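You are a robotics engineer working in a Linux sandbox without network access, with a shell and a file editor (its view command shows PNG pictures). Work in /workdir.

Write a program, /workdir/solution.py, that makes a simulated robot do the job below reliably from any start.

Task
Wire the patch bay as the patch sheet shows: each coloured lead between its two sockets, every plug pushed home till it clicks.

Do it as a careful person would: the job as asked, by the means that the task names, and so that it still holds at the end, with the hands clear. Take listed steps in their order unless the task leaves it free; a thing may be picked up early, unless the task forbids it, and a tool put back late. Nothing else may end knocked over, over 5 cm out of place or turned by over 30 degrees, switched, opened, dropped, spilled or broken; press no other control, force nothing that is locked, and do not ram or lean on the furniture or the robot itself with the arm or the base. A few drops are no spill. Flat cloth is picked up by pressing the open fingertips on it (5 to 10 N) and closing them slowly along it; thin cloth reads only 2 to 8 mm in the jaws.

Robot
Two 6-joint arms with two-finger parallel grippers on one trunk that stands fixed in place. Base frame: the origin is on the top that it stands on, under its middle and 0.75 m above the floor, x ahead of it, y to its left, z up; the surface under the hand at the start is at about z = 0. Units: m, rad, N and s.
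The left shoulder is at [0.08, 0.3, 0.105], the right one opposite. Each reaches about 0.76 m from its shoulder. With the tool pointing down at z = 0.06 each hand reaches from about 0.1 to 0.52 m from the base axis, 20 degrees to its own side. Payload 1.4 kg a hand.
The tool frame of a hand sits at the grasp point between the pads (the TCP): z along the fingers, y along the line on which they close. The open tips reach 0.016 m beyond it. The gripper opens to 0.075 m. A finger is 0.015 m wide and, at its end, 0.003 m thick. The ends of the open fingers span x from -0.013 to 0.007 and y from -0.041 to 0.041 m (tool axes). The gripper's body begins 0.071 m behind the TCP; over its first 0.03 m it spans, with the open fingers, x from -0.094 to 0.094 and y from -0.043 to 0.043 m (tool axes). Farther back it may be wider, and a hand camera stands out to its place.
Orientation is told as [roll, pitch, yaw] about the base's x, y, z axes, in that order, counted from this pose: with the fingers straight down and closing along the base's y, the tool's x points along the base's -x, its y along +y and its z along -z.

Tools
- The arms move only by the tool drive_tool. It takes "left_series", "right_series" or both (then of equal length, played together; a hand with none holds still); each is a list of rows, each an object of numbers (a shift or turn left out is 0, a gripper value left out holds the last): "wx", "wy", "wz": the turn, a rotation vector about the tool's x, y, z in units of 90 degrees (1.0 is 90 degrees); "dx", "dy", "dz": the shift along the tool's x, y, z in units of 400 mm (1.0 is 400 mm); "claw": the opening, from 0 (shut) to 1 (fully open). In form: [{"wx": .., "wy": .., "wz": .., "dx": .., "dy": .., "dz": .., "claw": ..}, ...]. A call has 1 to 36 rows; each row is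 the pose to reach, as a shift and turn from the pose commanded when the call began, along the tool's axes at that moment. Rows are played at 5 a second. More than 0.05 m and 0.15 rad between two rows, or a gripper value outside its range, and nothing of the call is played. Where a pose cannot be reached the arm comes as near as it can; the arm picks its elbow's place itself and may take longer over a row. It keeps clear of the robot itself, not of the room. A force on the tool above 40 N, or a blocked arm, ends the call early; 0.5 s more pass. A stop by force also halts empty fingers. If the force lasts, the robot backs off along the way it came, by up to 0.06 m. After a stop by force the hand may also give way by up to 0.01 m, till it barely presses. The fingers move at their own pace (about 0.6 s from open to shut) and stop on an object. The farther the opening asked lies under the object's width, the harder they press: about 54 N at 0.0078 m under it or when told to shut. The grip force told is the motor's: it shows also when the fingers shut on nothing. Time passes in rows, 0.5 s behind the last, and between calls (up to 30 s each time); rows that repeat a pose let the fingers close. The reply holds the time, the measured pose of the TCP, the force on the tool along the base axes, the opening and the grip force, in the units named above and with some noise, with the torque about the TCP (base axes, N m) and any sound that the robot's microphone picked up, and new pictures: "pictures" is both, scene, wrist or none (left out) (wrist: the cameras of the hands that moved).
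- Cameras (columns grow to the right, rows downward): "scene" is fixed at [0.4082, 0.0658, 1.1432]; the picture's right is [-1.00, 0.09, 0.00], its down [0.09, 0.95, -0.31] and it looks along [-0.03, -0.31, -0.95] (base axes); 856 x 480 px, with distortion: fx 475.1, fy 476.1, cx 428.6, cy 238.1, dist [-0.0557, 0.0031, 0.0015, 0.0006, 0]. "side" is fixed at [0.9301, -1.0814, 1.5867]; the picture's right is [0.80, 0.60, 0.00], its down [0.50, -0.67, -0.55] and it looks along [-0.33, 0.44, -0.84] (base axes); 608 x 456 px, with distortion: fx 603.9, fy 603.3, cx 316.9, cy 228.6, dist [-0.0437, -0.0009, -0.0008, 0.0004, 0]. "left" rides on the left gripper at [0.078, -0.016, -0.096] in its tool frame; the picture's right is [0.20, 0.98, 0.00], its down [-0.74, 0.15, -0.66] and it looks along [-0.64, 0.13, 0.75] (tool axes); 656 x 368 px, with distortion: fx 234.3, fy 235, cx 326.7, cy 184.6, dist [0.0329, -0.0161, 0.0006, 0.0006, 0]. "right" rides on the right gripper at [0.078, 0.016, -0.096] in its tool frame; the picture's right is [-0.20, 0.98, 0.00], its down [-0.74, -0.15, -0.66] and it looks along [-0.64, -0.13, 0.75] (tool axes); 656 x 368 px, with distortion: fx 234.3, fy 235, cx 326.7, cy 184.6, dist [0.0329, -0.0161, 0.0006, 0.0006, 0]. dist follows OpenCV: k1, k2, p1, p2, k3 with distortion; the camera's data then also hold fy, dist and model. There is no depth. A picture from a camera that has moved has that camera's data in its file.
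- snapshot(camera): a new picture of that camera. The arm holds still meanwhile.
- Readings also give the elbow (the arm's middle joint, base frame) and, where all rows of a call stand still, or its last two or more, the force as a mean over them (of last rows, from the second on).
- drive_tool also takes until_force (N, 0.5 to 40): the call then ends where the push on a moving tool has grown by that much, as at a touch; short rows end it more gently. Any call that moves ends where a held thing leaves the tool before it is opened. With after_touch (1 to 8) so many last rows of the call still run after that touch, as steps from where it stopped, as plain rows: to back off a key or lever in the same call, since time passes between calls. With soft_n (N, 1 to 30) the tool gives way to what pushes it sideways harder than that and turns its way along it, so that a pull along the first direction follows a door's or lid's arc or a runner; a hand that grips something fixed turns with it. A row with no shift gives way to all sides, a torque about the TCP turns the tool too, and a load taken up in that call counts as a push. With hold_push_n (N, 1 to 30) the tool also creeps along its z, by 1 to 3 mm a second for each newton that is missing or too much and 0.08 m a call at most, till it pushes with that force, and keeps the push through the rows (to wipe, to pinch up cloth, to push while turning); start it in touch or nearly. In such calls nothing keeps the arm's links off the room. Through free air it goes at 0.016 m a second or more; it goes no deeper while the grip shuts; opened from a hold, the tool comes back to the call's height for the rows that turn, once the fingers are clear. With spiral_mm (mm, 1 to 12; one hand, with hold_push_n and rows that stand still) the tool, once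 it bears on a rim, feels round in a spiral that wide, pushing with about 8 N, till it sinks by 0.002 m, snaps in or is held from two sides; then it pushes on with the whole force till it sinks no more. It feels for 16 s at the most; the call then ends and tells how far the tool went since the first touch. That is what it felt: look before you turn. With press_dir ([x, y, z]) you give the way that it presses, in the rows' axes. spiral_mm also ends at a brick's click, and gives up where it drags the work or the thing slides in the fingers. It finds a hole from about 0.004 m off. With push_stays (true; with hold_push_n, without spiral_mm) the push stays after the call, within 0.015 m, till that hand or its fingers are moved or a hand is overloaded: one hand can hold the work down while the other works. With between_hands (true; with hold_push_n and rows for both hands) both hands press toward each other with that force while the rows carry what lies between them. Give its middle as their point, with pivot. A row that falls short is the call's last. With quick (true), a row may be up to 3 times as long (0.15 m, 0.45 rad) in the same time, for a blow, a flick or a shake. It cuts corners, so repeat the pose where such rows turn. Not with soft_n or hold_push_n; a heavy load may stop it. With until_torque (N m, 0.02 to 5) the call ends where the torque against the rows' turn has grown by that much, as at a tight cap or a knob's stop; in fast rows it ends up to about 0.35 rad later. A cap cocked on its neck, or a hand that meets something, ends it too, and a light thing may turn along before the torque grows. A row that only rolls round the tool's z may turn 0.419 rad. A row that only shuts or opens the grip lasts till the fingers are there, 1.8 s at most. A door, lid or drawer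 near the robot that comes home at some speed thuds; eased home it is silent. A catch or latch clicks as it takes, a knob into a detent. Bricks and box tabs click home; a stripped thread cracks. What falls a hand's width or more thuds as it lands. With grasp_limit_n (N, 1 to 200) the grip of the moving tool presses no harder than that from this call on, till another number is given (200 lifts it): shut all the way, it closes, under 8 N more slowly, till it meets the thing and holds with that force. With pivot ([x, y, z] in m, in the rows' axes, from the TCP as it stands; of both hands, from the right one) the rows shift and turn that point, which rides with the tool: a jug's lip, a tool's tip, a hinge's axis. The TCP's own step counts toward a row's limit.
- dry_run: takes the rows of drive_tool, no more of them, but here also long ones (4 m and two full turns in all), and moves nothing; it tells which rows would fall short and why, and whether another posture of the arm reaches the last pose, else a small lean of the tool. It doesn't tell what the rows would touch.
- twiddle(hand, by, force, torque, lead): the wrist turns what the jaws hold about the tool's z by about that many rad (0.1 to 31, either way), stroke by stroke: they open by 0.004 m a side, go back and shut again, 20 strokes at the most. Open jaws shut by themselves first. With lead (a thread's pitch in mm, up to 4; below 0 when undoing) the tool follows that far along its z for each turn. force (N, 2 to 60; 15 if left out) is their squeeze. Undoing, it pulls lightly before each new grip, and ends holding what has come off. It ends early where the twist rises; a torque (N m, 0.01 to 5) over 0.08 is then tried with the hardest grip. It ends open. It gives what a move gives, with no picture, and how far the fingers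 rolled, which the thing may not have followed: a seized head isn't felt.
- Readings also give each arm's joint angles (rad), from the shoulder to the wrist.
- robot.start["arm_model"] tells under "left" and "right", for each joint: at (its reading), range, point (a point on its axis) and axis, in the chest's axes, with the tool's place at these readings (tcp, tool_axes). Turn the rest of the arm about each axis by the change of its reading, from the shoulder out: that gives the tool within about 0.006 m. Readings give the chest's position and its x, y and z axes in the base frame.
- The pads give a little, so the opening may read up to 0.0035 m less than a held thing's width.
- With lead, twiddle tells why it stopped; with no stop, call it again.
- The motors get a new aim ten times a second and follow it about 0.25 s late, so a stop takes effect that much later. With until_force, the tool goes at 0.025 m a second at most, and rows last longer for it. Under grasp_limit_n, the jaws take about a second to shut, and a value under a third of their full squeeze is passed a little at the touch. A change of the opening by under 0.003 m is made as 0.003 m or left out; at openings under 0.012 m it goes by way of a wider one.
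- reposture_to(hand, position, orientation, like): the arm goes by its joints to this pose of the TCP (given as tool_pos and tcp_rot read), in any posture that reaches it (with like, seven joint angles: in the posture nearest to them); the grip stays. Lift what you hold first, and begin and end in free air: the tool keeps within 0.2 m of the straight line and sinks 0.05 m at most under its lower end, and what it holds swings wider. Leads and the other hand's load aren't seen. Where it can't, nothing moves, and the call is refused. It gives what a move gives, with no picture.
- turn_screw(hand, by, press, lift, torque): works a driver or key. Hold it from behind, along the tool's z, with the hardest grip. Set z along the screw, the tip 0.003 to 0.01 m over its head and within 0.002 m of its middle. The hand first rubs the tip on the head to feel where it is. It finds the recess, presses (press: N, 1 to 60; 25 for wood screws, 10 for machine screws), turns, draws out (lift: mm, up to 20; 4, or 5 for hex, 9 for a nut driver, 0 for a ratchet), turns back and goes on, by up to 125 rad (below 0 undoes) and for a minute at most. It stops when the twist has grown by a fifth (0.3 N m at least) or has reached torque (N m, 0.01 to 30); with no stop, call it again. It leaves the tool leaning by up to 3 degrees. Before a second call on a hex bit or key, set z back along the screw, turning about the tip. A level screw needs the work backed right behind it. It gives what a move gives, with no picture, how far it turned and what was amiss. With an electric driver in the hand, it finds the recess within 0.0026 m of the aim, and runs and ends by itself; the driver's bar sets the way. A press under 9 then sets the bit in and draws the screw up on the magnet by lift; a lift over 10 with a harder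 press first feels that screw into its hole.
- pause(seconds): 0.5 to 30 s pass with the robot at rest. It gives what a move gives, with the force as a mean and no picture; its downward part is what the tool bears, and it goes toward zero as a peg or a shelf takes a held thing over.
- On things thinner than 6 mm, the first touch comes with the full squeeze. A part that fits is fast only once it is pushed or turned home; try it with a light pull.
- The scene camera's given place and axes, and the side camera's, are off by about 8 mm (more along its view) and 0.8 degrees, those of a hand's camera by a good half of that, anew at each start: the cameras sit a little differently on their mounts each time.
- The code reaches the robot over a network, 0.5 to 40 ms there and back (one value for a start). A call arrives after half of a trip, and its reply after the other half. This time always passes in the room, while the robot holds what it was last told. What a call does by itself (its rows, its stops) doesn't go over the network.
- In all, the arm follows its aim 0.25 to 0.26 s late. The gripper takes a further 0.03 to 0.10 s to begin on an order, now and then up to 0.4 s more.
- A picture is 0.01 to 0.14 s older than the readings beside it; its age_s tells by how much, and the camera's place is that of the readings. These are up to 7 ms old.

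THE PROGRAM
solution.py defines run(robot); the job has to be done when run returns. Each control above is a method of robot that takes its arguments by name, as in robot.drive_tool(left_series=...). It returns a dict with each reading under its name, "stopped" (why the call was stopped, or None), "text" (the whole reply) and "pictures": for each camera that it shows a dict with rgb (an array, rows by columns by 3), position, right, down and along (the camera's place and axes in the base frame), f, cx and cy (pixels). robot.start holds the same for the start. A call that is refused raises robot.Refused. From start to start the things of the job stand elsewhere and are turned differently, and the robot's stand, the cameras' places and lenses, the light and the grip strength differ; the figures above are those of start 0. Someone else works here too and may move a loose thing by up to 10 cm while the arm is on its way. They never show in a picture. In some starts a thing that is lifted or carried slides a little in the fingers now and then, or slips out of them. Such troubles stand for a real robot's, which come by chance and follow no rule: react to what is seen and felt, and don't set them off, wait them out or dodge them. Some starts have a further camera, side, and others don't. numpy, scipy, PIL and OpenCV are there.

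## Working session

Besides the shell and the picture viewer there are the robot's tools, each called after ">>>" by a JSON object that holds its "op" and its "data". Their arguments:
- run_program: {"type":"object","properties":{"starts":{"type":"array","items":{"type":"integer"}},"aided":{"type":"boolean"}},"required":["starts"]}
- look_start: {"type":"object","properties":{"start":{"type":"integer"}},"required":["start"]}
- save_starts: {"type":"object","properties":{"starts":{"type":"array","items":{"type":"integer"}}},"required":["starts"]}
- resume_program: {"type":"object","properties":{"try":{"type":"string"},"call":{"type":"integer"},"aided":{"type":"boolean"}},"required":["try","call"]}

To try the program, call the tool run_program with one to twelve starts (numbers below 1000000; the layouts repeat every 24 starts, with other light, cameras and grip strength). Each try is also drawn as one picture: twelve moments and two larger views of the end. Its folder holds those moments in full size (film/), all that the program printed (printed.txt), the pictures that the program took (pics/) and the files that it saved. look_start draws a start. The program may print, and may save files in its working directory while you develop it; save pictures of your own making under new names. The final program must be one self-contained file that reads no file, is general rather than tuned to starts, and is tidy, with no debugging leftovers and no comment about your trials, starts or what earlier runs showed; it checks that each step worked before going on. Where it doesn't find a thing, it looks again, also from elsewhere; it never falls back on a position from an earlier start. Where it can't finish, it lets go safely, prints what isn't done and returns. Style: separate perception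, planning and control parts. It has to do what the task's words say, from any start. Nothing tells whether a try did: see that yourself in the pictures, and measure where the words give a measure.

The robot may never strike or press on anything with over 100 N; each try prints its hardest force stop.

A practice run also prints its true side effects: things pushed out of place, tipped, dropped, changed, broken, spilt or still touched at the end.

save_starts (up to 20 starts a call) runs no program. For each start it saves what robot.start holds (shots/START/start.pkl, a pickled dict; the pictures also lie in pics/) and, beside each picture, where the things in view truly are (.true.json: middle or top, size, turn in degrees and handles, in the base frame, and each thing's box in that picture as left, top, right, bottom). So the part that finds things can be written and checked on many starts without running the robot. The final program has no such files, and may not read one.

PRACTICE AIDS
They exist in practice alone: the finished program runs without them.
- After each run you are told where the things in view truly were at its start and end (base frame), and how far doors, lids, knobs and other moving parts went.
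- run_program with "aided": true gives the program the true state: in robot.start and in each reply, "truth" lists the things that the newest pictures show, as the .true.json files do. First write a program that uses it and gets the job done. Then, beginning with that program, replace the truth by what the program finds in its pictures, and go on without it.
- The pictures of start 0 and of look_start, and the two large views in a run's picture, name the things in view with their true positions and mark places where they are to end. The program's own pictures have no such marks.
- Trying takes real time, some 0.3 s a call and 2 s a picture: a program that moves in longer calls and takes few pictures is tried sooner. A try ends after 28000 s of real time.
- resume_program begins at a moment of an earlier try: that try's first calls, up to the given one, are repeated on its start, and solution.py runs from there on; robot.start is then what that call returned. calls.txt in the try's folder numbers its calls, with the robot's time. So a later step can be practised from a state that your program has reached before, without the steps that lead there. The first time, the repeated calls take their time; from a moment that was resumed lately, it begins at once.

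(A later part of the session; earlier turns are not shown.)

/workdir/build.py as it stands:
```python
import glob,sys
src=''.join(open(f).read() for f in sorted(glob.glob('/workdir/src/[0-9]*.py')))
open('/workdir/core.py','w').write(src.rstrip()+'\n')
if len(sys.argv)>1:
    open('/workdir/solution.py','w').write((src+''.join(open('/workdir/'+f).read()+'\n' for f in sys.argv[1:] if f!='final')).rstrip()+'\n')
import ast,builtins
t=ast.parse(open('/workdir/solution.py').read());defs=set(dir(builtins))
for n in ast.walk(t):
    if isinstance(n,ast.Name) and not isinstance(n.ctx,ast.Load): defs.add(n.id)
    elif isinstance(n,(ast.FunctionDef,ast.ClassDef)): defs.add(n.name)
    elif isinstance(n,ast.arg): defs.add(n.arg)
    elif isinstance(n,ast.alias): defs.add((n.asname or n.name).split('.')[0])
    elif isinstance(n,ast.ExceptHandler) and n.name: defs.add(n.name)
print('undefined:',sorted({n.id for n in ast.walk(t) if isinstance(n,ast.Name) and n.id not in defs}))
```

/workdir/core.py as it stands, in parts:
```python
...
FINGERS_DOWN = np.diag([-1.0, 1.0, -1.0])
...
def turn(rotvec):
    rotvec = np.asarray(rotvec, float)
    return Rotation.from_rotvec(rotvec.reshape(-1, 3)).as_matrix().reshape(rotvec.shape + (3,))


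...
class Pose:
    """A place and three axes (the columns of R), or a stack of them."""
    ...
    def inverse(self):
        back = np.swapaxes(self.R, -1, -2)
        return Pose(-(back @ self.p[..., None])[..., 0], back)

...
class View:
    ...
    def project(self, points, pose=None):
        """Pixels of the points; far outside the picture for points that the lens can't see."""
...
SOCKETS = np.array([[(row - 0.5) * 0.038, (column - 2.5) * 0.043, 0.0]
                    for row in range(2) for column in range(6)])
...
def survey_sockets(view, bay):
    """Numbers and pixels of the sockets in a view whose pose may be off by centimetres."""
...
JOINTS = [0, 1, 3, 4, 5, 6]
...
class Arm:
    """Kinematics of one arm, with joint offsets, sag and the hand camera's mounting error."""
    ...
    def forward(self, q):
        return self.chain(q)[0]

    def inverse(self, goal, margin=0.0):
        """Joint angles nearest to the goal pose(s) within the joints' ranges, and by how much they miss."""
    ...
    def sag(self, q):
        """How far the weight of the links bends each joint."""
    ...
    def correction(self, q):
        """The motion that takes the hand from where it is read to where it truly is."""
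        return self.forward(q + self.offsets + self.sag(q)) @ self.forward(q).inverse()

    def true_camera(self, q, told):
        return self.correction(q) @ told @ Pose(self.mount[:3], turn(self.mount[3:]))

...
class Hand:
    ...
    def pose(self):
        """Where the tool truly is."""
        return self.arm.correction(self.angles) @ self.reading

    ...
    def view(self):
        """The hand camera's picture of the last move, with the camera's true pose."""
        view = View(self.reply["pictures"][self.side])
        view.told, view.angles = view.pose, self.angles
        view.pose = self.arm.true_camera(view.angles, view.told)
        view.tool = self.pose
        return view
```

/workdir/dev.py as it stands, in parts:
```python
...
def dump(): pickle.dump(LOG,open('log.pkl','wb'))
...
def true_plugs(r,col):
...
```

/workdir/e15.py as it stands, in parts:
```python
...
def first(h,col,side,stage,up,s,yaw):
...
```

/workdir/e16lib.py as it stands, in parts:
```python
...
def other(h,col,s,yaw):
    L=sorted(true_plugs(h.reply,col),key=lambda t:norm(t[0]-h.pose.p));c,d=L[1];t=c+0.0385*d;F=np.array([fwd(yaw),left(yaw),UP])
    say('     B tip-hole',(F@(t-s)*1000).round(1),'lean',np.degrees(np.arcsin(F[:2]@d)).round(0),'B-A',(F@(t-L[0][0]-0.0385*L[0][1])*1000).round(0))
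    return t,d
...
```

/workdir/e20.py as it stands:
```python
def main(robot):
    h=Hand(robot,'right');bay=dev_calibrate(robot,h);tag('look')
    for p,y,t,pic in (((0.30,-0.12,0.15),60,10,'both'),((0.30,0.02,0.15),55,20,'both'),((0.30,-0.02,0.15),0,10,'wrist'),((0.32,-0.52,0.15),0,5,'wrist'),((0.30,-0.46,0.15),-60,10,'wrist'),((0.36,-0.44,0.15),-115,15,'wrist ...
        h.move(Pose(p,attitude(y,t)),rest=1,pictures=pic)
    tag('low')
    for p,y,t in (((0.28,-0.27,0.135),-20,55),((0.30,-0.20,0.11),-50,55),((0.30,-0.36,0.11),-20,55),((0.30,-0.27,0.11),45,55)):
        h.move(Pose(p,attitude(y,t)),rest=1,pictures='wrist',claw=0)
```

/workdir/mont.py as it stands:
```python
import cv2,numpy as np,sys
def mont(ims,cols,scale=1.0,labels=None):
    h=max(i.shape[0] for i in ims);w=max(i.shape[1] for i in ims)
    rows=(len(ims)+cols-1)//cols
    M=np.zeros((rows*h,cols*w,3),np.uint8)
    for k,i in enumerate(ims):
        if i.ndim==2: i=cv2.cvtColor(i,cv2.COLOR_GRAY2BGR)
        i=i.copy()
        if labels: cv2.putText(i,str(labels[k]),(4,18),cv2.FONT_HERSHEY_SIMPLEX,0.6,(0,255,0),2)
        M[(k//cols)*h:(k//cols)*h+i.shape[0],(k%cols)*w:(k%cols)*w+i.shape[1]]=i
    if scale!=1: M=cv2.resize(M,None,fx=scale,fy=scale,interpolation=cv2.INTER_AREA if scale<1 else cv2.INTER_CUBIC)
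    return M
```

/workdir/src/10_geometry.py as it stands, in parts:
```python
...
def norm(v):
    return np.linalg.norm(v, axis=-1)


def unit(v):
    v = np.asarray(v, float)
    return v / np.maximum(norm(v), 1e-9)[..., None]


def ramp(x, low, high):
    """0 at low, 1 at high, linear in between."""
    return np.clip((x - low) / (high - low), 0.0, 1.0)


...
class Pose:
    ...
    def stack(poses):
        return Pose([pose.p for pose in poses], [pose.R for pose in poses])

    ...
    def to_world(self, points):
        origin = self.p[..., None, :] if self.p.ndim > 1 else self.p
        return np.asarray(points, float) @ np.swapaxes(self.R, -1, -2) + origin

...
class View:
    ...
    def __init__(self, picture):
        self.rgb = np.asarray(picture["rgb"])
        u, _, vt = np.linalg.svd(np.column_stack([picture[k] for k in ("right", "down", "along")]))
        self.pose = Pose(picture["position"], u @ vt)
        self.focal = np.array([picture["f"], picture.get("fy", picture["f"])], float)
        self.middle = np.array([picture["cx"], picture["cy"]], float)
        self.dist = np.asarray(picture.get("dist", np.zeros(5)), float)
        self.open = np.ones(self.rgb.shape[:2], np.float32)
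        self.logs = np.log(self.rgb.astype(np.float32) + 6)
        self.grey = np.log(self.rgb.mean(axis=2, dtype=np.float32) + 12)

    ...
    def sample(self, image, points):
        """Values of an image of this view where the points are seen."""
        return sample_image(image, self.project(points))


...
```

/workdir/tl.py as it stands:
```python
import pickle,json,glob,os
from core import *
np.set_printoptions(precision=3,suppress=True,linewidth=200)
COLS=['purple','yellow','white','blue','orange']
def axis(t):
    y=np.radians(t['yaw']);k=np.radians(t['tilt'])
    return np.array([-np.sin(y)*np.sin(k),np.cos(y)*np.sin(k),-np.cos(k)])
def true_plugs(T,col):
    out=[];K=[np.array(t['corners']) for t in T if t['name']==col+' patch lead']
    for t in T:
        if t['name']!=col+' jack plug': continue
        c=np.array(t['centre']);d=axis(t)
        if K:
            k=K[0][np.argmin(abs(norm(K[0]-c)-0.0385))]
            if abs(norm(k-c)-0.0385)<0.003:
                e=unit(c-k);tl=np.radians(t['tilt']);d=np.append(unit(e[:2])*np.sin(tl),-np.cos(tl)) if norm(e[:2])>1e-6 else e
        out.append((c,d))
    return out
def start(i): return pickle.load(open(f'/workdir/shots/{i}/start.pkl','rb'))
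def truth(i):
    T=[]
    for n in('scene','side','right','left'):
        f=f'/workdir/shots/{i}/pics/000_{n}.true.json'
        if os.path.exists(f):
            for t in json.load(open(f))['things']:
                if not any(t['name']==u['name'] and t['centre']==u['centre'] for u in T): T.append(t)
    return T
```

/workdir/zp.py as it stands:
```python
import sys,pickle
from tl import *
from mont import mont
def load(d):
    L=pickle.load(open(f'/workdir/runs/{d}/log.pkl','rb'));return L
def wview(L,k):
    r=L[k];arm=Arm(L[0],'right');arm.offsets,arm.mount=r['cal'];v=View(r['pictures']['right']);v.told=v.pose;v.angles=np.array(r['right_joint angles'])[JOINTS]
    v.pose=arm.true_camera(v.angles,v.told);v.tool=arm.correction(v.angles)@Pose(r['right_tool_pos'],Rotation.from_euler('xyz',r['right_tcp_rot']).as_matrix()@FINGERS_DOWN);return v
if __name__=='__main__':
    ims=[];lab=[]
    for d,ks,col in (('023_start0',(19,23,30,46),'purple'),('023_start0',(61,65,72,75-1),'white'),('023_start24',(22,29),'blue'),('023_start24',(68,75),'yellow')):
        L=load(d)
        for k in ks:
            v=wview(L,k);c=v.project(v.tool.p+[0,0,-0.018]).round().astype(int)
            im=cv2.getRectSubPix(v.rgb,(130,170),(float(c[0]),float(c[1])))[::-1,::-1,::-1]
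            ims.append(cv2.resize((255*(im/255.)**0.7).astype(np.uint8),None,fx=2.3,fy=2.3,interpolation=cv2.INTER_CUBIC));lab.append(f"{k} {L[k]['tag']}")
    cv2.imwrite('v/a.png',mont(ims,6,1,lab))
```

```bash
cd /workdir; cat > src/30_plugs.py <<'E'
# =============================================================================
# Perception: plugs
# =============================================================================

# Places along a plug, counted from its middle toward its tip, and its radii.
BOOT_END, SHOULDER, COLLAR, SHAFT, TIP = -0.0385, -0.0295, 0.0028, 0.0086, 0.0385
RINGS = (0.0236, 0.0290)
BARREL_RADIUS, SHAFT_RADIUS = 0.007, 0.0032
PLUG_SPACING = 0.048

# Hue as an angle in the plane (log red/green, log green/blue), its spread, and the least chroma.
HUES = {"yellow": (80, 20, 0.5), "orange": (47, 17, 0.7), "purple": (-56, 25, 0.3), "blue": (-132, 25, 0.3), "white": None}


class Plug:
    """A plug's middle and the direction of its tip, or a stack of them."""

    def __init__(self, middle, axis, score=0.0):
        self.middle, self.axis, self.score = np.asarray(middle, float), unit(axis), score

    @staticmethod
    def through(point, place, axis):
        """The plug whose given place along it lies at the point."""
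        return Plug(point - place * unit(axis), axis)

    def at(self, place):
        return self.middle + place * self.axis

    @property
    def tip(self):
        return self.at(TIP)

    @property
    def lean(self):
        return np.degrees(np.arccos(np.clip(-self.axis[..., 2], -1, 1)))

    def moved(self, pose):
        return Plug(pose.to_world(self.middle), self.axis @ pose.R.T, self.score)


def colour_match(logs, colour):
    """From 0 to 1, how well logarithms of (red, green, blue) fit the colour's name."""
    u, v = logs[..., 0] - logs[..., 1], logs[..., 1] - logs[..., 2]
    chroma = np.hypot(u, v)
    if HUES[colour] is None:
        return ramp(np.hypot(u - 0.04, v - 0.04), 0.40, 0.18) * ramp(logs[..., 1], 3.0, 4.2)
    hue, spread, least = HUES[colour]
    off = (np.degrees(np.arctan2(v, u)) - hue + 180) % 360 - 180
    return ramp(chroma, 0.5 * least, 1.3 * least) * ramp(abs(off), 1.2 * spread, 0.6 * spread)


def channels_of(view, colour):
    """Brightness, two chroma channels and the match with the colour, as one image."""
    if colour not in view.channels:
        logs = cv2.GaussianBlur(view.logs, (0, 0), 0.8)
        image = np.dstack([cv2.GaussianBlur(view.grey, (0, 0), 0.5), logs[..., 0] - logs[..., 1],
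                           logs[..., 1] - logs[..., 2], colour_match(logs, colour)])
        view.channels[colour] = image.astype(np.float32)
    return view.channels[colour]


def probe_table():
    """Groups of points on a plug as a camera sees it.

    A point is (along, aside, toward the camera) in metres, then (along, aside) in steps of about a pixel.
    """
    def front(place, radius, angle, step=0):
        return place, radius * np.sin(angle), radius * np.cos(angle), step, 0

    def flanks(places, radius):
        return [[(place, side * radius, 0, 0, side * step) for place in places for side in (-1, 1)] for step in (-1, 1)]

    def across(place, radius, angles):
        return [[front(place, radius, angle, step) for angle in angles] for step in (-1, 1)]

    barrel = np.linspace(SHOULDER + 0.004, COLLAR - 0.003, 4)
    return {
        "skin": [[front(place, BARREL_RADIUS, angle) for place in barrel] for angle in (-0.6, 0, 0.6)],
        "barrel flanks": flanks(barrel, BARREL_RADIUS),
        "collar flanks": flanks([(COLLAR + SHAFT) / 2], BARREL_RADIUS),
        "shaft flanks": flanks([0.014, 0.020, 0.0263], SHAFT_RADIUS),
        "boot flanks": flanks([-0.034], 0.0042),
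        "shoulder": across(SHOULDER, BARREL_RADIUS, (-0.4, 0, 0.4)),
        "collar": across(COLLAR, BARREL_RADIUS, (-0.6, 0, 0.6)),
        "collar end": across(SHAFT, BARREL_RADIUS, (-0.9, 0.9)),
        "boot": [[front(-0.035, 0.004, angle) for angle in (-0.3, 0.3)]],
        "cable": [[front(place, 0.0025, 0) for place in (-0.043, -0.049)]],
        "rings": [[front(place + shift, SHAFT_RADIUS, angle) for place in RINGS for angle in (-0.4, 0.4)]
                  for shift in (-0.0024, 0, 0.0024)],
        "beside": [[(place, side * 0.011, 0, 0, side) for place in barrel[1:3] for side in (-1, 1)]],
    }


PROBES = {name: np.array(points, float) for name, points in probe_table().items()}


def plug_evidence(view, colour, plugs, blur=0.0, shaft=1.0):
    """From about 0 to 1 for each of the plugs: how well the view shows it. A blur forgives that much error."""
    eye = view.pose.p - plugs.middle
    aside = unit(np.cross(plugs.axis, eye))
    axes = np.stack([plugs.axis, aside, np.cross(aside, plugs.axis)], 1)
    pixel = norm(eye) / view.focal[0]
    step = np.maximum(pixel, blur)
    table = np.concatenate([points.reshape(-1, 5) for points in PROBES.values()])
    own = table[:, :3] + step[:, None, None] * np.pad(table[:, 3:], ((0, 0), (0, 1)))
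    values = view.sample(channels_of(view, colour), plugs.middle[:, None] + own @ axes)
    ends = np.cumsum([points[..., 0].size for points in PROBES.values()])[:-1]
    seen = {name: part.reshape((len(step),) + points.shape[:2] + (4,))
            for (name, points), part in zip(PROBES.items(), np.split(values, ends, axis=1))}

    def soft(x, scale=0.35):
        return x / (abs(x) + scale)

    def edge(name):
        jump = seen[name][:, 0] - seen[name][:, 1]
        return soft(norm(jump[..., :3] * [1, 0.7, 0.7])).mean(axis=1)

    def mean(name, channel):
        return seen[name][..., channel].mean(axis=(1, 2))

    skin, rings = seen["skin"], seen["rings"][..., 0]
    tint = mean("skin", 3)
    rough = soft(norm(np.diff(skin[..., :3], axis=2)), 0.6).mean(axis=(1, 2))
    shoulder = soft(np.diff(seen["shoulder"][..., 0], axis=1)).mean(axis=(1, 2))
    boot = soft(skin[:, 1, :, 0].mean(axis=1) - mean("boot", 0))
    ring = soft(np.minimum(rings[:, 0], rings[:, 2]) - rings[:, 1], 0.2).mean(axis=1)
    score = (2.5 * edge("barrel flanks") + 0.7 * edge("collar flanks") + 0.4 * edge("boot flanks") + shoulder + 0.7 * boot
             + edge("collar") + 0.6 * edge("collar end") - 2.0 * rough + 2.0 * tint + 0.5 * mean("cable", 3)
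             + shaft * (1.2 * edge("shaft flanks") + 1.5 * ring * ramp(step, 0.0016, 0.0008)))
    if HUES[colour]:
        score -= 0.7 * mean("beside", 3) + 0.7 * seen["collar"][:, 1, :, 3].mean(axis=1)
    inside = (skin[..., 0] > 0).all(axis=(1, 2))
    return inside * score * (0.4 + 0.6 * ramp(tint, 0.0, 0.4)) / (6.0 + 1.2 * shaft)


def best_plug(judge, build, seeds, spread, rounds=7, count=150):
    """Climb from the best seeds to the parameters whose plug the judge likes most.

    build makes plugs of parameters; judge(plugs, blur) scores them; spread is how far apart the seeds are.
    """
    random = np.random.default_rng(0)
    scores = np.concatenate([judge(build(seeds[i:i + 2000]), 0.002) for i in range(0, len(seeds), 2000)])
    starts = []
    for index in np.argsort(-scores)[:200]:
        if len(starts) < 4 and all(np.abs((seeds[index] - other) / spread).max() > 2 for other in starts):
            starts.append(seeds[index])
    found = []
    for centre in starts:
        shape = np.diag(np.square(spread))
        for blur in np.geomspace(0.0015, 0.0002, rounds):
            tries = np.vstack([centre, random.multivariate_normal(centre, shape, count)])
            elite = tries[np.argsort(-judge(build(tries), blur))[:count // 8]]
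            shape = 0.25 * shape + 0.9 * np.cov(elite.T)
            centre = elite[:count // 20].mean(axis=0)
        plugs = build(centre[None])
        found.append(Plug(plugs.middle[0], plugs.axis[0], float(judge(plugs, 0.0)[0])))
    return sorted(found, key=lambda plug: -plug.score)


def judge_in(views, colour, shaft=1.0):
    return lambda plugs, blur: np.mean([plug_evidence(view, colour, plugs, blur, shaft) for view in views], axis=0)


def grid_of(*axes):
    return np.stack(np.meshgrid(*axes, indexing="ij"), -1).reshape(-1, len(axes))


def lying_plugs(view, colour, centre, reach, height=0.0):
    """Plugs that lie flat at the height, within reach (x, y) of the centre; the best first."""
    cell = 0.004
    places = grid_of(*[np.arange(at - half, at + half, cell) for at, half in zip(centre, reach)])
    points = np.column_stack([places, np.full(len(places), height + BARREL_RADIUS)])
    blob = np.mean([view.sample(channels_of(view, colour), points + shift)
                    for shift in 0.003 * np.array([[1, 0, 0], [-1, 0, 0], [0, 1, 0], [0, -1, 0]])], axis=0)
    likely = blob[:, 3] * (1 if HUES[colour] else ramp(blob[:, 0], 3.5, 5.6))
    chosen = np.argsort(-likely)[:600]
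    chosen = chosen[likely[chosen] > 0.15]
    if not len(chosen):
        return []
    seeds = np.array([[x, y, angle] for x, y in places[chosen] for angle in np.radians(np.arange(0, 360, 15))])

    def build(x):
        axis = np.column_stack([np.cos(x[:, 2]), np.sin(x[:, 2]), np.zeros(len(x))])
        return Plug.through(np.column_stack([x[:, :2], np.full(len(x), height + BARREL_RADIUS)]), (SHOULDER + COLLAR) / 2, axis)
    return distinct(best_plug(judge_in([view], colour), build, seeds, np.array([0.003, 0.003, 0.15])))


def distinct(plugs):
    kept = []
    for plug in plugs:
        if all(norm(plug.at(-0.013) - other.at(-0.013)) > 0.012 for other in kept):
            kept.append(plug)
    return kept


E
sed -i 's/^        self.grey = np.log(self.rgb.mean(axis=2, dtype=np.float32) + 12)/&\n        self.channels = {}/' src/10_geometry.py
python3 build.py dev.py e20.py
cat > t10.py <<'E'
from zp import *
import glob,time
t=time.time();n=0
for d in sorted(glob.glob('runs/024_*')):
    i=int(d.split('start')[1]);L=load(d[5:]);T=truth(i);row=[]
    for col,k in (('purple',11),('yellow',12),('white',7),('blue',7),('orange',8)):
        v=wview(L,k);TP=true_plugs(T,col);F=lying_plugs(v,col,(0.27,-0.55 if k>9 else 0.03),(0.16,0.2));n+=1;o=col[0]
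        for f in F[:3]:
            c,dd=min(TP,key=lambda t:norm(t[0]-f.middle));e=(f.middle-c)*1000
            o+=f" {f.score:.2f}"+(f"({e[0]:.0f},{e[1]:.0f},{np.degrees(np.arccos(min(1,dd@f.axis))):.0f})" if norm(e)<25 else 'X')
        row.append(o)
    print(i,' | '.join(row))
print((time.time()-t)/n)
E
python3 t10.py
```

```text
undefined: []
1 p 0.97(-10,1,0) 0.84(-9,4,3) | y 1.05(-12,2,1) 0.97(-12,1,0) | w 0.80X 0.76X | b 1.01(-17,7,2) 0.98(-17,8,1) | o 1.08(-20,9,2)
10 p 0.94(1,-2,0) 0.91(0,-1,5) | y 1.03(-3,2,2) 1.00(-2,1,4) | w 0.78X 0.76X 0.71X | b 0.98(-7,3,3) 0.94(-8,5,0) | o 1.00(-6,4,3) 0.96(-7,6,3)
11 p 0.98(2,-8,0) 0.95(1,-10,1) | y 0.97(0,-4,2) 0.92(0,-5,1) | w 1.07(2,-2,3) 0.92(2,-3,1) | b 1.07(0,1,0) 0.86(2,1,8) | o 0.92(5,-4,2) 0.86(5,-3,2)
14 p 0.96(20,-0,1) 0.93(19,0,1) 0.73X | y 0.90(16,1,4) 0.87(16,0,2) | w 0.80X 0.77X 0.77X | b 0.87(12,11,5) 0.86(12,14,0) | o 0.83(9,3,1) 0.59X 0.54X
16 p 0.98(5,-2,1) 0.89(6,-3,1) | y 0.98(5,-0,2) 0.96(4,-1,0) | w 0.77X 0.72X 0.70X | b 0.96(3,5,3) 0.85(2,8,4) | o 1.02(2,8,0) 0.94(2,6,1)
2 p 0.95(-9,-13,0) | y 0.92(-11,-11,1) 0.89(-13,-13,3) | w 1.03(-3,-6,1) 1.01(-3,-7,1) | b 0.92(-0,-5,1) 0.88(1,-5,2) | o 1.00(-0,-4,2) 0.93(1,-5,0)
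4 p 0.96(-5,-5,2) 0.93(-5,-6,5) | y 1.08(-6,-4,2) 1.00(-6,-4,2) | w 0.82X 0.76X 0.74X | b 0.79(-7,1,1) 0.68(-8,-2,3) 0.54X | o 0.94(-6,-2,2) 0.90(-6,-0,0)
5 p 1.02(-14,-9,0) 0.80(-14,-11,3) | y 0.92(-17,-8,1) 0.87(-18,-8,1) | w 1.14(-13,-2,0) 0.82X 0.77X | b 0.96(-13,-1,2) 0.88(-13,0,0) | o 0.95(-13,-3,8) 0.94(-12,-0,1)
7 p 0.94(14,4,2) 0.91(15,2,1) | y 0.99(9,3,1) 0.98(10,5,0) | w 0.79X 0.79X | b 0.99(7,11,4) 0.98(5,11,3) | o 0.89(6,14,1) 0.86(6,17,5)
8 p 0.90(1,-4,1) 0.89(1,-2,1) 0.72X | y 1.06(-0,-1,1) 1.02(-0,-1,1) | w 1.07(-4,0,2) 0.74X | b 0.81(-4,-0,16) | o 1.01(-2,3,2) 1.00(-2,5,2)
0.2254017734527588
```

```bash
cd /workdir; cat > cal3.py <<'E'
from zp import *
import glob,time
D={}
for d in sorted(glob.glob('runs/024_*')):
    i=int(d.split('start')[1]);L=load(d[5:]);T=truth(i);bay=Pose(*L[-1]['state']['bay']);obs=[]
    for k in range(2,18):
        L[k]['cal']=L[-1]['cal'];v=wview(L,k)
        try: f=survey_sockets(v,bay)
        except Exception as e: f=None
        o=dict(k=k,q=v.angles,told=v.told,sock=f,pl=[],read=Pose(L[k]['right_tool_pos'],Rotation.from_euler('xyz',L[k]['right_tcp_rot']).as_matrix()@FINGERS_DOWN))
        if k<14:
          for col in COLS:
            TP=true_plugs(T,col)
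            if not TP: continue
            m=np.mean([c for c,_ in TP],0);p=v.project(m)
            if not(-50<p[0]<700 and -50<p[1]<200) or norm(m-v.pose.p)>0.4: continue
            for F in lying_plugs(v,col,m[:2],(0.07,0.07)):
                c,dd=min(TP,key=lambda t:norm(t[0]-F.middle))
                if F.score>0.9 and norm(c-F.middle)<0.024 and dd@F.axis>0.99: o['pl'].append((c,v.project(F.middle)))
        v.rgb=v.logs=v.grey=v.open=v.channels=None;o['v']=v;obs.append(o)
    D[i]=(obs,{k:L[0][k] for k in ('arm_model','chest position','chest axes')},bay)
    print(i,[(o['k'],len(o['sock'][0]) if o['sock'] else 0,len(o['pl'])) for o in obs])
pickle.dump(D,open('cal3.pkl','wb'))
E
python3 cal3.py | cut -c1-220
cat > cal4.py <<'E'
from zp import *
D=pickle.load(open('cal3.pkl','rb'))
for i,(obs,st,bay) in D.items():
    arm=Arm(st,'right');spread=np.array([0.05]*6+[0.004]*3+[0.008]*3+[0.03,0.03,0.05]+[0.5]*6);S0=Arm.SAG_PER_NM.copy()
    q=np.array([o['q'] for o in obs]);told=Pose.stack([o['told'] for o in obs])
    def err(x,split=False):
        x=x*spread;arm.offsets,arm.mount=x[:6],x[6:12];arm.SAG_PER_NM=S0+np.radians([0,.2,.2,1,1,0])*x[15:];b=Pose([0.29+x[12],-0.2905+x[13],0.045],turn([0,0,x[14]]));C=arm.true_camera(q,told);E=[];P=[]
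        for j,o in enumerate(obs):
            if o['sock']: E.append(o['v'].project(b.to_world(SOCKETS[o['sock'][0]]),C[j])-o['sock'][1])
            for c,p in o['pl']: P.append(o['v'].project(c,C[j])-p)
        return (np.concatenate(E),np.array(P),b) if split else np.concatenate([np.concatenate(E).ravel()/1.5,np.ravel(P)])
    x=least_squares(lambda x:np.append(err(x),x),np.zeros(len(spread)),loss='soft_l1').x;E,P,b=err(x,True)
    R=Pose.stack([o['read'] for o in obs]);Tt=arm.correction(q)@R;e=(Tt.p-R.p)*1000
    print(i,'bay',(b.p[:2]*1000).round(1),round(np.degrees(x[14]*.05),1),'res',np.median(norm(E)).round(2),np.median(norm(P)).round(2),'off',np.degrees(arm.offsets).round(1),'mnt',(arm.mount[:3]*1e3).round(1),np.degrees(arm.mount[3:]).round(1),'sag',np.degrees(arm.SAG_PER_NM[1:5]).round(2),'tcp',e[0].round(0),e[-3].round(0))
E
python3 cal4.py
```

```text
1 [(2, 7, 2), (3, 9, 0), (4, 7, 1), (5, 11, 0), (6, 8, 0), (7, 0, 4), (8, 0, 1), (9, 5, 0), (10, 0, 0), (11, 0, 3), (12, 0, 4), (13, 0, 4), (14, 5, 0), (15, 10, 0), (16, 0, 0), (17, 0, 0)]
10 [(2, 8, 2), (3, 9, 0), (4, 10, 1), (5, 11, 1), (6, 8, 0), (7, 0, 2), (8, 0, 2), (9, 6, 1), (10, 0, 4), (11, 0, 4), (12, 0, 4), (13, 0, 3), (14, 7, 0), (15, 11, 0), (16, 0, 0), (17, 8, 0)]
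11 [(2, 8, 1), (3, 11, 0), (4, 11, 1), (5, 12, 0), (6, 7, 0), (7, 0, 3), (8, 0, 1), (9, 6, 2), (10, 0, 2), (11, 0, 4), (12, 0, 4), (13, 0, 4), (14, 7, 0), (15, 12, 0), (16, 0, 0), (17, 6, 0)]
14 [(2, 8, 1), (3, 12, 0), (4, 12, 1), (5, 12, 0), (6, 8, 0), (7, 0, 0), (8, 0, 2), (9, 8, 2), (10, 0, 2), (11, 0, 4), (12, 0, 1), (13, 0, 4), (14, 7, 0), (15, 12, 0), (16, 5, 0), (17, 9, 0)]
16 [(2, 8, 3), (3, 11, 0), (4, 11, 2), (5, 11, 0), (6, 7, 0), (7, 0, 1), (8, 0, 3), (9, 7, 0), (10, 0, 3), (11, 0, 3), (12, 0, 2), (13, 0, 4), (14, 7, 0), (15, 11, 0), (16, 0, 0), (17, 8, 0)]
2 [(2, 10, 3), (3, 9, 0), (4, 11, 0), (5, 12, 2), (6, 5, 0), (7, 0, 3), (8, 0, 3), (9, 7, 0), (10, 0, 2), (11, 0, 3), (12, 0, 1), (13, 0, 3), (14, 7, 0), (15, 12, 0), (16, 5, 0), (17, 7, 0)]
4 [(2, 8, 2), (3, 10, 0), (4, 9, 2), (5, 11, 1), (6, 8, 0), (7, 0, 0), (8, 0, 2), (9, 6, 3), (10, 0, 4), (11, 0, 4), (12, 0, 3), (13, 0, 1), (14, 7, 0), (15, 11, 0), (16, 0, 0), (17, 6, 0)]
5 [(2, 9, 0), (3, 9, 0), (4, 8, 0), (5, 11, 0), (6, 8, 2), (7, 0, 2), (8, 0, 3), (9, 6, 2), (10, 0, 0), (11, 0, 2), (12, 0, 3), (13, 0, 4), (14, 5, 0), (15, 11, 0), (16, 0, 0), (17, 6, 0)]
7 [(2, 11, 1), (3, 6, 1), (4, 10, 0), (5, 11, 2), (6, 9, 0), (7, 0, 2), (8, 0, 0), (9, 8, 0), (10, 0, 2), (11, 0, 4), (12, 0, 4), (13, 0, 4), (14, 7, 0), (15, 8, 0), (16, 5, 0), (17, 9, 0)]
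8 [(2, 7, 2), (3, 10, 0), (4, 12, 1), (5, 11, 0), (6, 5, 0), (7, 0, 1), (8, 0, 4), (9, 9, 0), (10, 0, 2), (11, 0, 1), (12, 0, 3), (13, 0, 1), (14, 0, 0), (15, 8, 0), (16, 0, 0), (17, 8, 0)]
1 bay [ 284.8 -283.3] 1.0 res 1.78 3.87 off [ 0.6  0.2 -0.5  1.2 -2.5 -1.5] mnt [ 6.1  1.7 11.7] [ 0.5 -0.3 -0.5] sag [-0.03  0.12  0.22 -0.95] tcp [-7.  9. -0.] [-9.  1. -4.]
10 bay [ 289.2 -289. ] 0.3 res 1.26 1.45 off [ 0.2 -1.4 -0.8 -0.9 -1.  -0.7] mnt [ 2.6 -0.2  2.4] [0.2 0.2 0.1] sag [ 0.18  0.41 -0.86 -0.53] tcp [-0.  3. -3.] [-3.  0. -3.]
11 bay [ 288.8 -289.1] -0.8 res 2.04 2.43 off [ 1.  -1.8  1.  -1.2  1.5  0.3] mnt [ 2.9 -4.1 -0.6] [-0.4 -0.4 -1.3] sag [ 0.05  0.12 -1.73 -0.43] tcp [ 0.  0. -1.] [-1. -0.  3.]
14 bay [ 299.  -296.2] -0.8 res 1.2 5.09 off [-1.8 -2.4  0.4 -3.1 -1.8 -0.7] mnt [-1.6 -1.2 -3.4] [ 0.3 -0.  -0.1] sag [0.35 0.03 0.44 0.91] tcp [10. -3. -1.] [ 4.  1. -6.]
16 bay [ 292.1 -289.3] -0.1 res 1.01 2.1 off [-0.1 -0.9  1.8 -1.  -0.2 -0.1] mnt [ 1.  -4.4  3.5] [-0.3 -0.2 -0.2] sag [ 0.08 -0.38  0.51  0.78] tcp [4. 0. 2.] [ 1.  3. -0.]
2 bay [ 286.8 -293.4] 0.2 res 0.94 6.47 off [ 1.  -0.7 -0.6  0.6  2.6 -3.6] mnt [-0.7 -4.7 -5.6] [-1. -0. -0.] sag [0.02 0.14 0.32 0.54] tcp [-4. -6.  2.] [-1. -2.  7.]
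4 bay [ 285.7 -288.8] 0.6 res 0.97 1.77 off [ 0.7 -0.4 -0.3  0.5 -0.2 -2.4] mnt [ 3.7  0.8 -2.8] [-0.4  0.3  0. ] sag [-0.03  0.19 -0.41 -0.48] tcp [-4.  2. -0.] [-6. -2.  0.]
5 bay [ 280.6 -296.7] -0.8 res 0.95 10.14 off [-0.6  0.7 -1.6  2.6  1.2 -1.7] mnt [2.4 0.  4.6] [ 0.3 -0.5 -0.7] sag [-0.11  0.25  0.1   0.1 ] tcp [-9. -8.  2.] [ -3. -10.   4.]
7 bay [ 297.5 -292.9] -1.3 res 1.13 2.34 off [-2.  -1.8  2.1 -3.2 -1.9  0.8] mnt [ -4.4   5.2 -11.5] [ 0.3 -0.1  0.1] sag [ 0.22 -0.22  0.36 -0.49] tcp [ 9. -2. -2.] [ 5. -1. -6.]
8 bay [ 290.8 -241.2] 0.2 res 0.69 1.57 off [-0.1 -0.1 -0.8 -0.2 -0.5 -3.7] mnt [-2.  -4.   9.3] [-0.9 -0.7 -0.5] sag [ 0.07  0.11  0.22 -0.39] tcp [ 1. -2. -0.] [-1. -0. -0.]
```

```bash
cd /workdir; cat > cal4.py <<'E'
from zp import *
import sys
D=pickle.load(open('cal3.pkl','rb'))
def fit(i,use,show=False):
    obs,st,bay=D[i]
    arm=Arm(st,'right');spread=np.array([0.05]*6+[0.004]*3+[0.008]*3+[0.03*('b' in use)]*3+[0.5*('s' in use)]*6+[0.02*('t' in use)]*3+[0.02*('r' in use)]*2+[0.03*('f' in use)]+[0.01*('l' in use)]*6+[0.02*('T' in use)]*3+[0.02*('g' in use)]*6);S0=Arm.SAG_PER_NM.copy()
    q=np.array([o['q'] for o in obs]);told=Pose.stack([o['told'] for o in obs]);f0=obs[0]['v'].focal.copy();p0=arm.points.copy();t0=arm.tool;F0=arm.forward(q).inverse()
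    def err(x,split=False):
        x=x*spread;arm.offsets,arm.mount=x[:6],x[6:12];arm.SAG_PER_NM=S0+np.radians([0,.2,.2,1,1,0])*x[15:21];b=Pose([0.29+x[12],(-0.2405 if i==8 else -0.2905)+x[13],0.045],turn([0,0,x[14]]))
        arm.points=p0.copy();sh=np.zeros(3)
        for j in range(1,6): sh=sh+x[26+j]*unit(p0[j]-p0[j-1]);arm.points[j]+=sh
        arm.tool=Pose(t0.p+sh+x[32]*t0.R[:,2],t0.R)
        C=Pose(x[21:24],turn([x[24],x[25],0]))@arm.forward(q+arm.offsets+arm.sag(q)+x[36:42]*(q-arm.rest))@Pose(x[33:36])@F0@told@Pose(arm.mount[:3],turn(arm.mount[3:]));E=[];P=[]
        for j,o in enumerate(obs):
            o['v'].focal=f0*(1+x[26])
            if o['sock']: E.append(o['v'].project(b.to_world(SOCKETS[o['sock'][0]]),C[j])-o['sock'][1])
            for c,p in o['pl']: P.append(o['v'].project(c,C[j])-p)
        return (E,np.array(P),b) if split else np.concatenate([np.concatenate(E).ravel()/1.5,np.ravel(P)])
    x=least_squares(lambda x:np.append(err(x),x),np.zeros(len(spread)),loss='soft_l1',max_nfev=15).x;E,P,b=err(x,True);x=x*spread
    for o in obs:o['v'].focal=f0
    if show: print(i,'res',np.median(norm(np.concatenate(E))).round(2),np.median(norm(P)).round(2),'bay',(x[12:14]*1e3).round(0),'off',np.degrees(x[:6]).round(1),'mnt',(x[6:9]*1e3).round(0),np.degrees(x[9:12]).round(1),*[(k,(x[a:b]*1e3).round(0).tolist()) for k,a,b in (('t',21,24),('r',24,26),('f',26,27),('l',27,33),('T',33,36),('g',36,42)) if k in use])
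    return np.median(norm(np.concatenate(E))),np.median(norm(P))
if __name__=='__main__':
    for use in sys.argv[1:]:
        print(use,np.array([fit(i,use,'!' in use) for i in D]).T.round(1).tolist())
E
python3 cal4.py - t f l T tr tf trflTgsb
```

```text
- [[3.6, 1.5, 1.7, 4.8, 2.3, 1.8, 1.1, 3.9, 4.8, 0.9], [5.9, 2.2, 2.3, 5.6, 2.4, 5.8, 3.5, 8.7, 3.3, 1.3]]
t [[1.0, 1.3, 1.5, 0.8, 1.5, 1.0, 0.8, 1.0, 0.7, 0.6], [0.8, 1.3, 1.5, 0.8, 1.3, 1.1, 1.0, 0.8, 0.8, 1.3]]
f [[3.6, 1.5, 1.7, 4.8, 2.2, 1.7, 1.3, 3.5, 4.8, 0.9], [5.4, 1.7, 2.0, 6.2, 2.4, 5.7, 3.5, 8.4, 3.2, 1.6]]
l [[2.9, 2.1, 2.5, 2.4, 1.5, 1.5, 2.2, 2.7, 2.5, 0.7], [5.7, 2.1, 2.9, 8.3, 2.2, 6.0, 3.3, 9.8, 2.7, 1.7]]
T [[3.6, 1.5, 1.7, 4.8, 2.3, 1.8, 1.2, 3.9, 4.8, 1.0], [5.9, 2.2, 2.3, 5.6, 2.5, 5.8, 3.5, 8.6, 3.3, 1.4]]
tr [[0.8, 1.2, 1.2, 0.7, 1.2, 0.7, 0.8, 0.8, 0.7, 0.6], [0.7, 0.8, 1.0, 0.8, 1.3, 0.9, 0.8, 0.5, 0.7, 0.8]]
tf [[0.9, 1.3, 1.5, 0.8, 1.5, 1.0, 0.9, 1.0, 0.8, 0.7], [0.8, 1.0, 1.5, 0.8, 1.3, 1.1, 0.9, 0.7, 0.8, 1.2]]
trflTgsb [[0.4, 2.2, 2.8, 0.4, 1.4, 0.4, 2.2, 0.4, 0.4, 0.4], [0.7, 1.3, 2.1, 0.7, 1.5, 0.7, 1.2, 0.5, 0.4, 0.4]]
```

```bash
cd /workdir; sed -i 's/max_nfev=15/max_nfev=60/' cal4.py; python3 cal4.py 'tr!' | cut -c1-200;  python3 cal4.py 'trflsb!' | cut -c1-260; python3 - <<'E'
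from tl import *
for i in (1,14,5,7):
    s=start(i);a=Arm(s,'right');q=np.array(s['right_joint angles'])[JOINTS]
    print(i,s['chest position'],a.points[:3].round(4).tolist(),((a.forward(q).p-s['right_tool_pos'])*1000).round(1))
E
```

```text
1 res 0.8 0.68 bay [-0.  0.] off [-0.8  0.3  0.5  1.4 -2.7 -1.9] mnt [ 3. -2. 13.] [ 0.1  0.1 -0. ] ('t', [13.0, -1.0, -2.0]) ('r', [-2.0, -28.0])
10 res 1.2 0.77 bay [-0.  0.] off [-0.4 -0.2  0.5 -0.9 -1.3 -1.2] mnt [ 0. -4.  5.] [0.2 0.6 0.3] ('t', [4.0, 0.0, -1.0]) ('r', [-1.0, -24.0])
11 res 1.21 1.02 bay [-0. -0.] off [ 0.4 -0.6  0.4 -1.5  1.  -1.9] mnt [ 1. -7.  4.] [-0.9 -0.3 -0.6] ('t', [-1.0, 2.0, 3.0]) ('r', [9.0, -14.0])
14 res 0.74 0.83 bay [0. 0.] off [-0.7 -0.3 -0.2 -3.8 -2.1 -0.8] mnt [-1. -4. -1.] [ 0.3 -0.3 -0.2] ('t', [-14.0, 0.0, 1.0]) ('r', [-0.0, -13.0])
16 res 1.18 1.34 bay [ 0. -0.] off [-0.3 -0.  -0.2 -1.9 -0.6 -0.7] mnt [ 1. -8.  5.] [-0.7 -0.3 -0.3] ('t', [-3.0, -1.0, -1.0]) ('r', [6.0, -28.0])
2 res 0.67 0.92 bay [-0. -0.] off [ 0.8  0.2  0.5 -0.3  2.6 -3.7] mnt [-1. -4. -5.] [-0.5 -0.1 -0.1] ('t', [6.0, 5.0, 4.0]) ('r', [5.0, -17.0])
4 res 0.8 0.8 bay [-0. -0.] off [-0.  -0.5  0.5  0.2 -0.2 -2.7] mnt [ 2. -1. -1.] [-0.6  0.4  0.2] ('t', [6.0, 2.0, 4.0]) ('r', [3.0, -5.0])
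5 res 0.81 0.5 bay [-0.  0.] off [ 0.1  0.2  0.2  2.1  1.3 -1.8] mnt [ 1. -1.  4.] [ 0.2 -0.4 -0.5] ('t', [15.0, 5.0, 0.0]) ('r', [2.0, -16.0])
7 res 0.73 0.69 bay [-0.  0.] off [-0.5  0.1  0.7 -4.4 -2.1  1. ] mnt [-4.  0. -8.] [ 0.1 -0.3 -0.1] ('t', [-11.0, -5.0, 5.0]) ('r', [-3.0, -17.0])
8 res 0.58 0.83 bay [0. 0.] off [-0.2  0.2 -0.3 -0.6 -0.3 -3.7] mnt [-3. -6. 11.] [-0.9 -0.6 -0.4] ('t', [1.0, 2.0, -2.0]) ('r', [1.0, -25.0])
tr! [[0.8, 1.2, 1.2, 0.7, 1.2, 0.7, 0.8, 0.8, 0.7, 0.6], [0.7, 0.8, 1.0, 0.8, 1.3, 0.9, 0.8, 0.5, 0.7, 0.8]]
1 res 0.42 0.71 bay [1. 1.] off [-0.7 -0.2  0.3  2.  -2.5 -1.7] mnt [3. 4. 8.] [0.2 0.3 0.1] ('t', [14.0, -1.0, -1.0]) ('r', [-4.0, -18.0]) ('f', [-4.0]) ('l', [-3.0, 1.0, 2.0, 0.0, 1.0, 5.0])
10 res 2.12 1.25 bay [0. 2.] off [ -0.  -10.9  17.3 -10.3  -0.9  -0.3] mnt [ 2. -3.  0.] [0.1 0.2 0.1] ('t', [0.0, 1.0, -72.0]) ('r', [-6.0, 1.0]) ('f', [31.0]) ('l', [126.0, -14.0, -39.0, -5.0, -36.0, 25.0])
11 res 2.12 2.38 bay [2. 1.] off [  1.3 -12.6  25.4 -14.5   1.4   0.3] mnt [ 3. -5. -1.] [ 0.2 -0.8 -1.5] ('t', [0.0, 1.0, -53.0]) ('r', [18.0, -34.0]) ('f', [36.0]) ('l', [126.0, -40.0, -28.0, -40.0, -68.0, 45.0])
14 res 0.48 0.77 bay [0. 1.] off [-0.7 -0.6 -1.2 -2.7 -2.  -0.7] mnt [-1. -2. -3.] [ 0.3 -0.2 -0.2] ('t', [-13.0, 1.0, 3.0]) ('r', [-1.0, -1.0]) ('f', [1.0]) ('l', [-6.0, 2.0, 3.0, 3.0, 7.0, -4.0])
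16 res 1.13 1.48 bay [ 4. -2.] off [ 0.  -1.2  1.7 -0.8 -0.3  0.5] mnt [2. 0. 2.] [ 0.4 -0.7 -0.8] ('t', [1.0, -3.0, 5.0]) ('r', [15.0, -56.0]) ('f', [4.0]) ('l', [-7.0, -8.0, 8.0, -4.0, -13.0, 12.0])
2 res 0.5 0.73 bay [1. 1.] off [ 0.9 -0.3  0.3  0.3  2.8 -3.6] mnt [-1. -4. -5.] [-0.3  0.  -0. ] ('t', [8.0, 5.0, 3.0]) ('r', [3.0, -10.0]) ('f', [9.0]) ('l', [1.0, -1.0, -2.0, 4.0, 2.0, -5.0])
4 res 1.85 1.23 bay [-0.  1.] off [  0.1 -11.1  17.1  -8.8  -0.   -1.9] mnt [ 2. -6. -1.] [-0.7  0.3  0.1] ('t', [5.0, 3.0, -66.0]) ('r', [-5.0, 7.0]) ('f', [24.0]) ('l', [122.0, -13.0, -36.0, -5.0, -33.0, 17.0])
5 res 0.33 0.49 bay [ 1. -0.] off [ 0.2  0.3 -0.   2.3  1.4 -1.8] mnt [2. 3. 2.] [ 0.3 -0.3 -0.5] ('t', [15.0, 5.0, -2.0]) ('r', [3.0, -15.0]) ('f', [-3.0]) ('l', [3.0, -1.0, 0.0, 1.0, 4.0, 0.0])
7 res 0.46 0.57 bay [0. 0.] off [-0.4  0.2  0.3 -3.8 -2.   1.1] mnt [-4. -2. -4.] [ 0.1 -0.4 -0.1] ('t', [-10.0, -4.0, 3.0]) ('r', [-4.0, -15.0]) ('f', [2.0]) ('l', [-3.0, 1.0, 1.0, 0.0, 3.0, -8.0])
8 res 0.42 0.48 bay [1. 1.] off [-0.2 -0.3  0.5 -1.1 -0.2 -3.5] mnt [-3.  1.  3.] [-0.7 -0.5 -0.4] ('t', [1.0, 3.0, 2.0]) ('r', [-2.0, -13.0]) ('f', [7.0]) ('l', [3.0, -1.0, -0.0, 1.0, 0.0, 9.0])
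trflsb! [[0.4, 2.1, 2.1, 0.5, 1.1, 0.5, 1.9, 0.3, 0.5, 0.4], [0.7, 1.2, 2.4, 0.8, 1.5, 0.7, 1.2, 0.5, 0.6, 0.5]]
1 [0.0, 0.0, 0.1049] [[0.06, -0.3, 0.064], [0.08, -0.2998, 0.1049], [0.1973, -0.299, 0.3414]] [ 0.2 -0.   0.1]
14 [0.0002, 0.0001, 0.1049] [[0.0602, -0.2999, 0.064], [0.0705, -0.317, 0.1049], [0.0739, -0.3225, 0.3689]] [-0.   0.1 -0.1]
5 [-0.0001, -0.0, 0.105] [[0.0599, -0.3, 0.0641], [0.0799, -0.2999, 0.105], [0.1955, -0.2992, 0.3424]] [ 0.  -0.3 -0.2]
7 [-0.0, -0.0002, 0.105] [[0.06, -0.3002, 0.0641], [0.08, -0.3, 0.105], [0.1946, -0.2993, 0.3429]] [-0.1 -0.  -0.3]
```

```bash
cd /workdir; cat > cal5.py <<'E'
from zp import *
import sys
D=pickle.load(open('cal3.pkl','rb'))
for i in D:
    obs,st,bay=D[i];arm=Arm(st,'right');L=load(f'024_start{i}');arm.offsets,arm.mount=L[-1]['cal']
    for o in obs:
        if o['sock']:
            C=arm.true_camera(o['q'],o['told']);e=np.median(norm(o['v'].project(bay.to_world(SOCKETS[o['sock'][0]]),C)-o['sock'][1]))
            if e>9: print('drop',i,o['k'],round(e));o['sock']=None
def make(i):
    obs,st,bay=D[i];arm=Arm(st,'right');q=np.array([o['q'] for o in obs]);told=Pose.stack([o['told'] for o in obs]);F0=arm.forward(q).inverse()@told
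    tq=arm.sag(q)/np.where(arm.SAG_PER_NM>0,arm.SAG_PER_NM,1);v=obs[0]['v']
    js=np.concatenate([[j]*len(o['sock'][0]) for j,o in enumerate(obs) if o['sock']]);ns=np.concatenate([o['sock'][0] for o in obs if o['sock']]);ps=np.concatenate([o['sock'][1] for o in obs if o['sock']])
    jp=np.array([j for j,o in enumerate(obs) for _ in o['pl']]);cp=np.array([c for o in obs for c,_ in o['pl']]);pp=np.array([p for o in obs for _,p in o['pl']])
    def err(x,g):
        sag=tq*np.radians([0,g[0],g[1],g[2],g[3],0])*(1+x[15])
        C=Pose(x[12:15],turn([0,g[4],0]))@arm.forward(q+x[:6]+sag)@F0@Pose(x[6:9],turn(x[9:12]))
        S=SOCKETS*[1+g[5],1+g[6],1]+[0.29+g[8],(-0.2405 if i==8 else -0.2905)+g[9],0.045+g[7]]
        W=np.vstack([S[ns],cp]);J=np.concatenate([js,jp]);own=np.einsum('ni,nij->nj',W-C.p[J],C.R[J]);e=v.project(own,Pose(np.zeros(3)))-np.vstack([ps,pp])
        return e,len(ns),J
    return err,arm,q,tq
M={i:make(i) for i in D};sp=np.array([0.01,0.01,0.01,0.04,0.04,0.04]+[0.004]*3+[0.008]*3+[0.015]*3+[0.3]);gs=np.array([.5,.5,1,1,float(sys.argv[1]),0.02,0.02,0.002,0.003,0.003]);g0=np.array([0.05,0.05,0.9,0.9,0,0,0,0,0,0])
def allerr(X): return np.concatenate([M[i][0](X[10+16*k:26+16*k]*sp,g0+X[:10]*gs)[0].ravel()/0.7 for k,i in enumerate(D)]+[X])
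from scipy.sparse import lil_matrix
n=10+16*len(D);m=len(allerr(np.zeros(n)));J=lil_matrix((m,n));r=0
for k,i in enumerate(D):
    a=M[i][0](np.zeros(16),g0)[0].size;J[r:r+a,:10]=1;J[r:r+a,10+16*k:26+16*k]=1;r+=a
J[r:,:]=np.eye(n)
X=least_squares(allerr,np.zeros(n),jac_sparsity=J,max_nfev=30).x;X=least_squares(allerr,X,jac_sparsity=J,loss='soft_l1',max_nfev=40).x;g=g0+X[:10]*gs
np.set_printoptions(precision=4);print('sag',g[:4],'tilt',g[4],'scale',g[5:7],'dz,dx,dy',g[7:]*1e3)
for k,i in enumerate(D):
    x=X[10+16*k:26+16*k]*sp;e,ns,J=M[i][0](x,g);_,arm,q,tq=M[i]
    T=Pose(x[12:15],turn([0,g[4],0]))@arm.forward(q+x[:6]+tq*np.radians([0,*g[:4],0])*(1+x[15]));d=(T.p-arm.forward(q).p)*1e3
    print(i,np.median(norm(e[:ns])).round(2),np.median(norm(e[ns:])).round(2),'off',np.degrees(x[:6]).round(1),'mnt',(x[6:9]*1e3).round(0),np.degrees(x[9:12]).round(1),'t',(x[12:15]*1e3).round(0),round(x[15],2),'tcp',d[0].round(0),d[-3].round(0))
E
python3 cal5.py 0.00001;python3 cal5.py 0.02 | tail -11 | head -5
```

```text
drop 10 14 60
drop 11 9 39
drop 11 14 57
drop 16 9 37
drop 4 14 56
sag [0.1499 0.1151 0.3535 0.4095] tilt -4.978102099820969e-07 scale [-0.0025  0.0013] dz,dx,dy [-0.7004  1.1583  0.7693]
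1 0.56 1.18 off [-0.7 -0.9  0.   1.7 -2.5 -1.8] mnt [ 4. -0. 11.] [-0.2  0.2 -0. ] t [14. -1.  2.] 0.47 tcp [ 2.  2. -2.] [ 2. -8. -6.]
10 0.49 0.88 off [-0.3 -1.   0.4 -1.  -1.1 -1.1] mnt [ 1. -3.  4.] [0.  0.5 0.3] t [3. 1. 3.] 0.08 tcp [ 2.  2. -0.] [-0. -0. -2.]
11 0.67 0.96 off [ 0.3 -1.1  0.5 -2.   1.3 -1.9] mnt [-1. -5.  3.] [-0.5  0.2  0.1] t [-2.  4.  4.] 0.06 tcp [ 2. -0. -0.] [1. 4. 2.]
14 0.64 0.84 off [-0.8 -0.9 -0.3 -3.4 -1.9 -0.7] mnt [-1. -2. -3.] [ 0.3 -0.2 -0.2] t [-13.   2.   0.] -0.35 tcp [1. 3. 1.] [-8.  9. -4.]
16 0.48 0.98 off [-0.2 -0.8 -0.  -2.3 -0.3 -0.5] mnt [-1. -5.  4.] [-0.4  0.1  0.1] t [-4.  1.  4.] -0.01 tcp [ 3. -0.  1.] [-1.  4. -0.]
2 0.43 1.05 off [ 0.7 -1.   0.1  0.4  2.7 -3.7] mnt [-1. -2. -7.] [-0.5  0.1  0. ] t [7. 6. 1.] -0.09 tcp [ 2. -2. -0.] [6. 0. 5.]
4 0.51 0.81 off [ 0.  -1.   0.3  0.4 -0.  -2.5] mnt [ 2.  1. -3.] [-0.5  0.5  0.3] t [7. 2. 1.] -0.1 tcp [ 1.  1. -1.] [ 2. -2. -1.]
5 0.44 0.78 off [ 0.2 -0.6  0.   2.5  1.4 -1.6] mnt [2. 2. 3.] [ 0.3 -0.3 -0.5] t [15.  5. -1.] -0.17 tcp [ 2. -1. -2.] [ 9. -5.  1.]
7 0.61 1.18 off [-0.4 -0.6  0.6 -4.1 -1.9  1. ] mnt [ -3.   2. -10.] [-0.1 -0.4 -0.2] t [-10.  -4.   5.] -0.22 tcp [2. 2. 1.] [-6.  5. -5.]
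8 0.44 0.7 off [-0.1 -0.8 -0.1 -0.8 -0.1 -3.3] mnt [-3. -5.  9.] [-1.1 -0.5 -0.5] t [1. 3. 3.] 0.01 tcp [2. 0. 0.] [-1.  2.  0.]
sag [0.1143 0.1092 0.4304 0.7629] tilt -0.013009290292688925 scale [-0.0011  0.0011] dz,dx,dy [-0.0946  0.7595  0.803 ]
1 0.47 1.06 off [-0.7 -0.4 -0.   1.7 -2.5 -1.8] mnt [ 4. -1. 12.] [-0.1  0.2  0. ] t [14. -1.  0.] 0.5 tcp [1. 2. 0.] [ 1. -7. -5.]
10 0.47 0.72 off [-0.3 -0.5  0.3 -0.9 -1.1 -1.1] mnt [ 1. -4.  5.] [0.1 0.5 0.4] t [3. 1. 2.] 0.08 tcp [1. 2. 1.] [-1.  0. -1.]
11 0.64 0.94 off [ 0.3 -0.6  0.4 -2.   1.3 -1.9] mnt [-1. -5.  4.] [-0.4  0.2  0.1] t [-2.  4.  2.] 0.1 tcp [ 1. -0.  1.] [-1.  5.  3.]
14 0.64 0.9 off [-0.8 -0.5 -0.4 -3.4 -1.9 -0.6] mnt [-1. -2. -2.] [ 0.5 -0.2 -0.2] t [-13.   2.  -2.] -0.39 tcp [-0.  3.  2.] [-9. 10. -4.]
```

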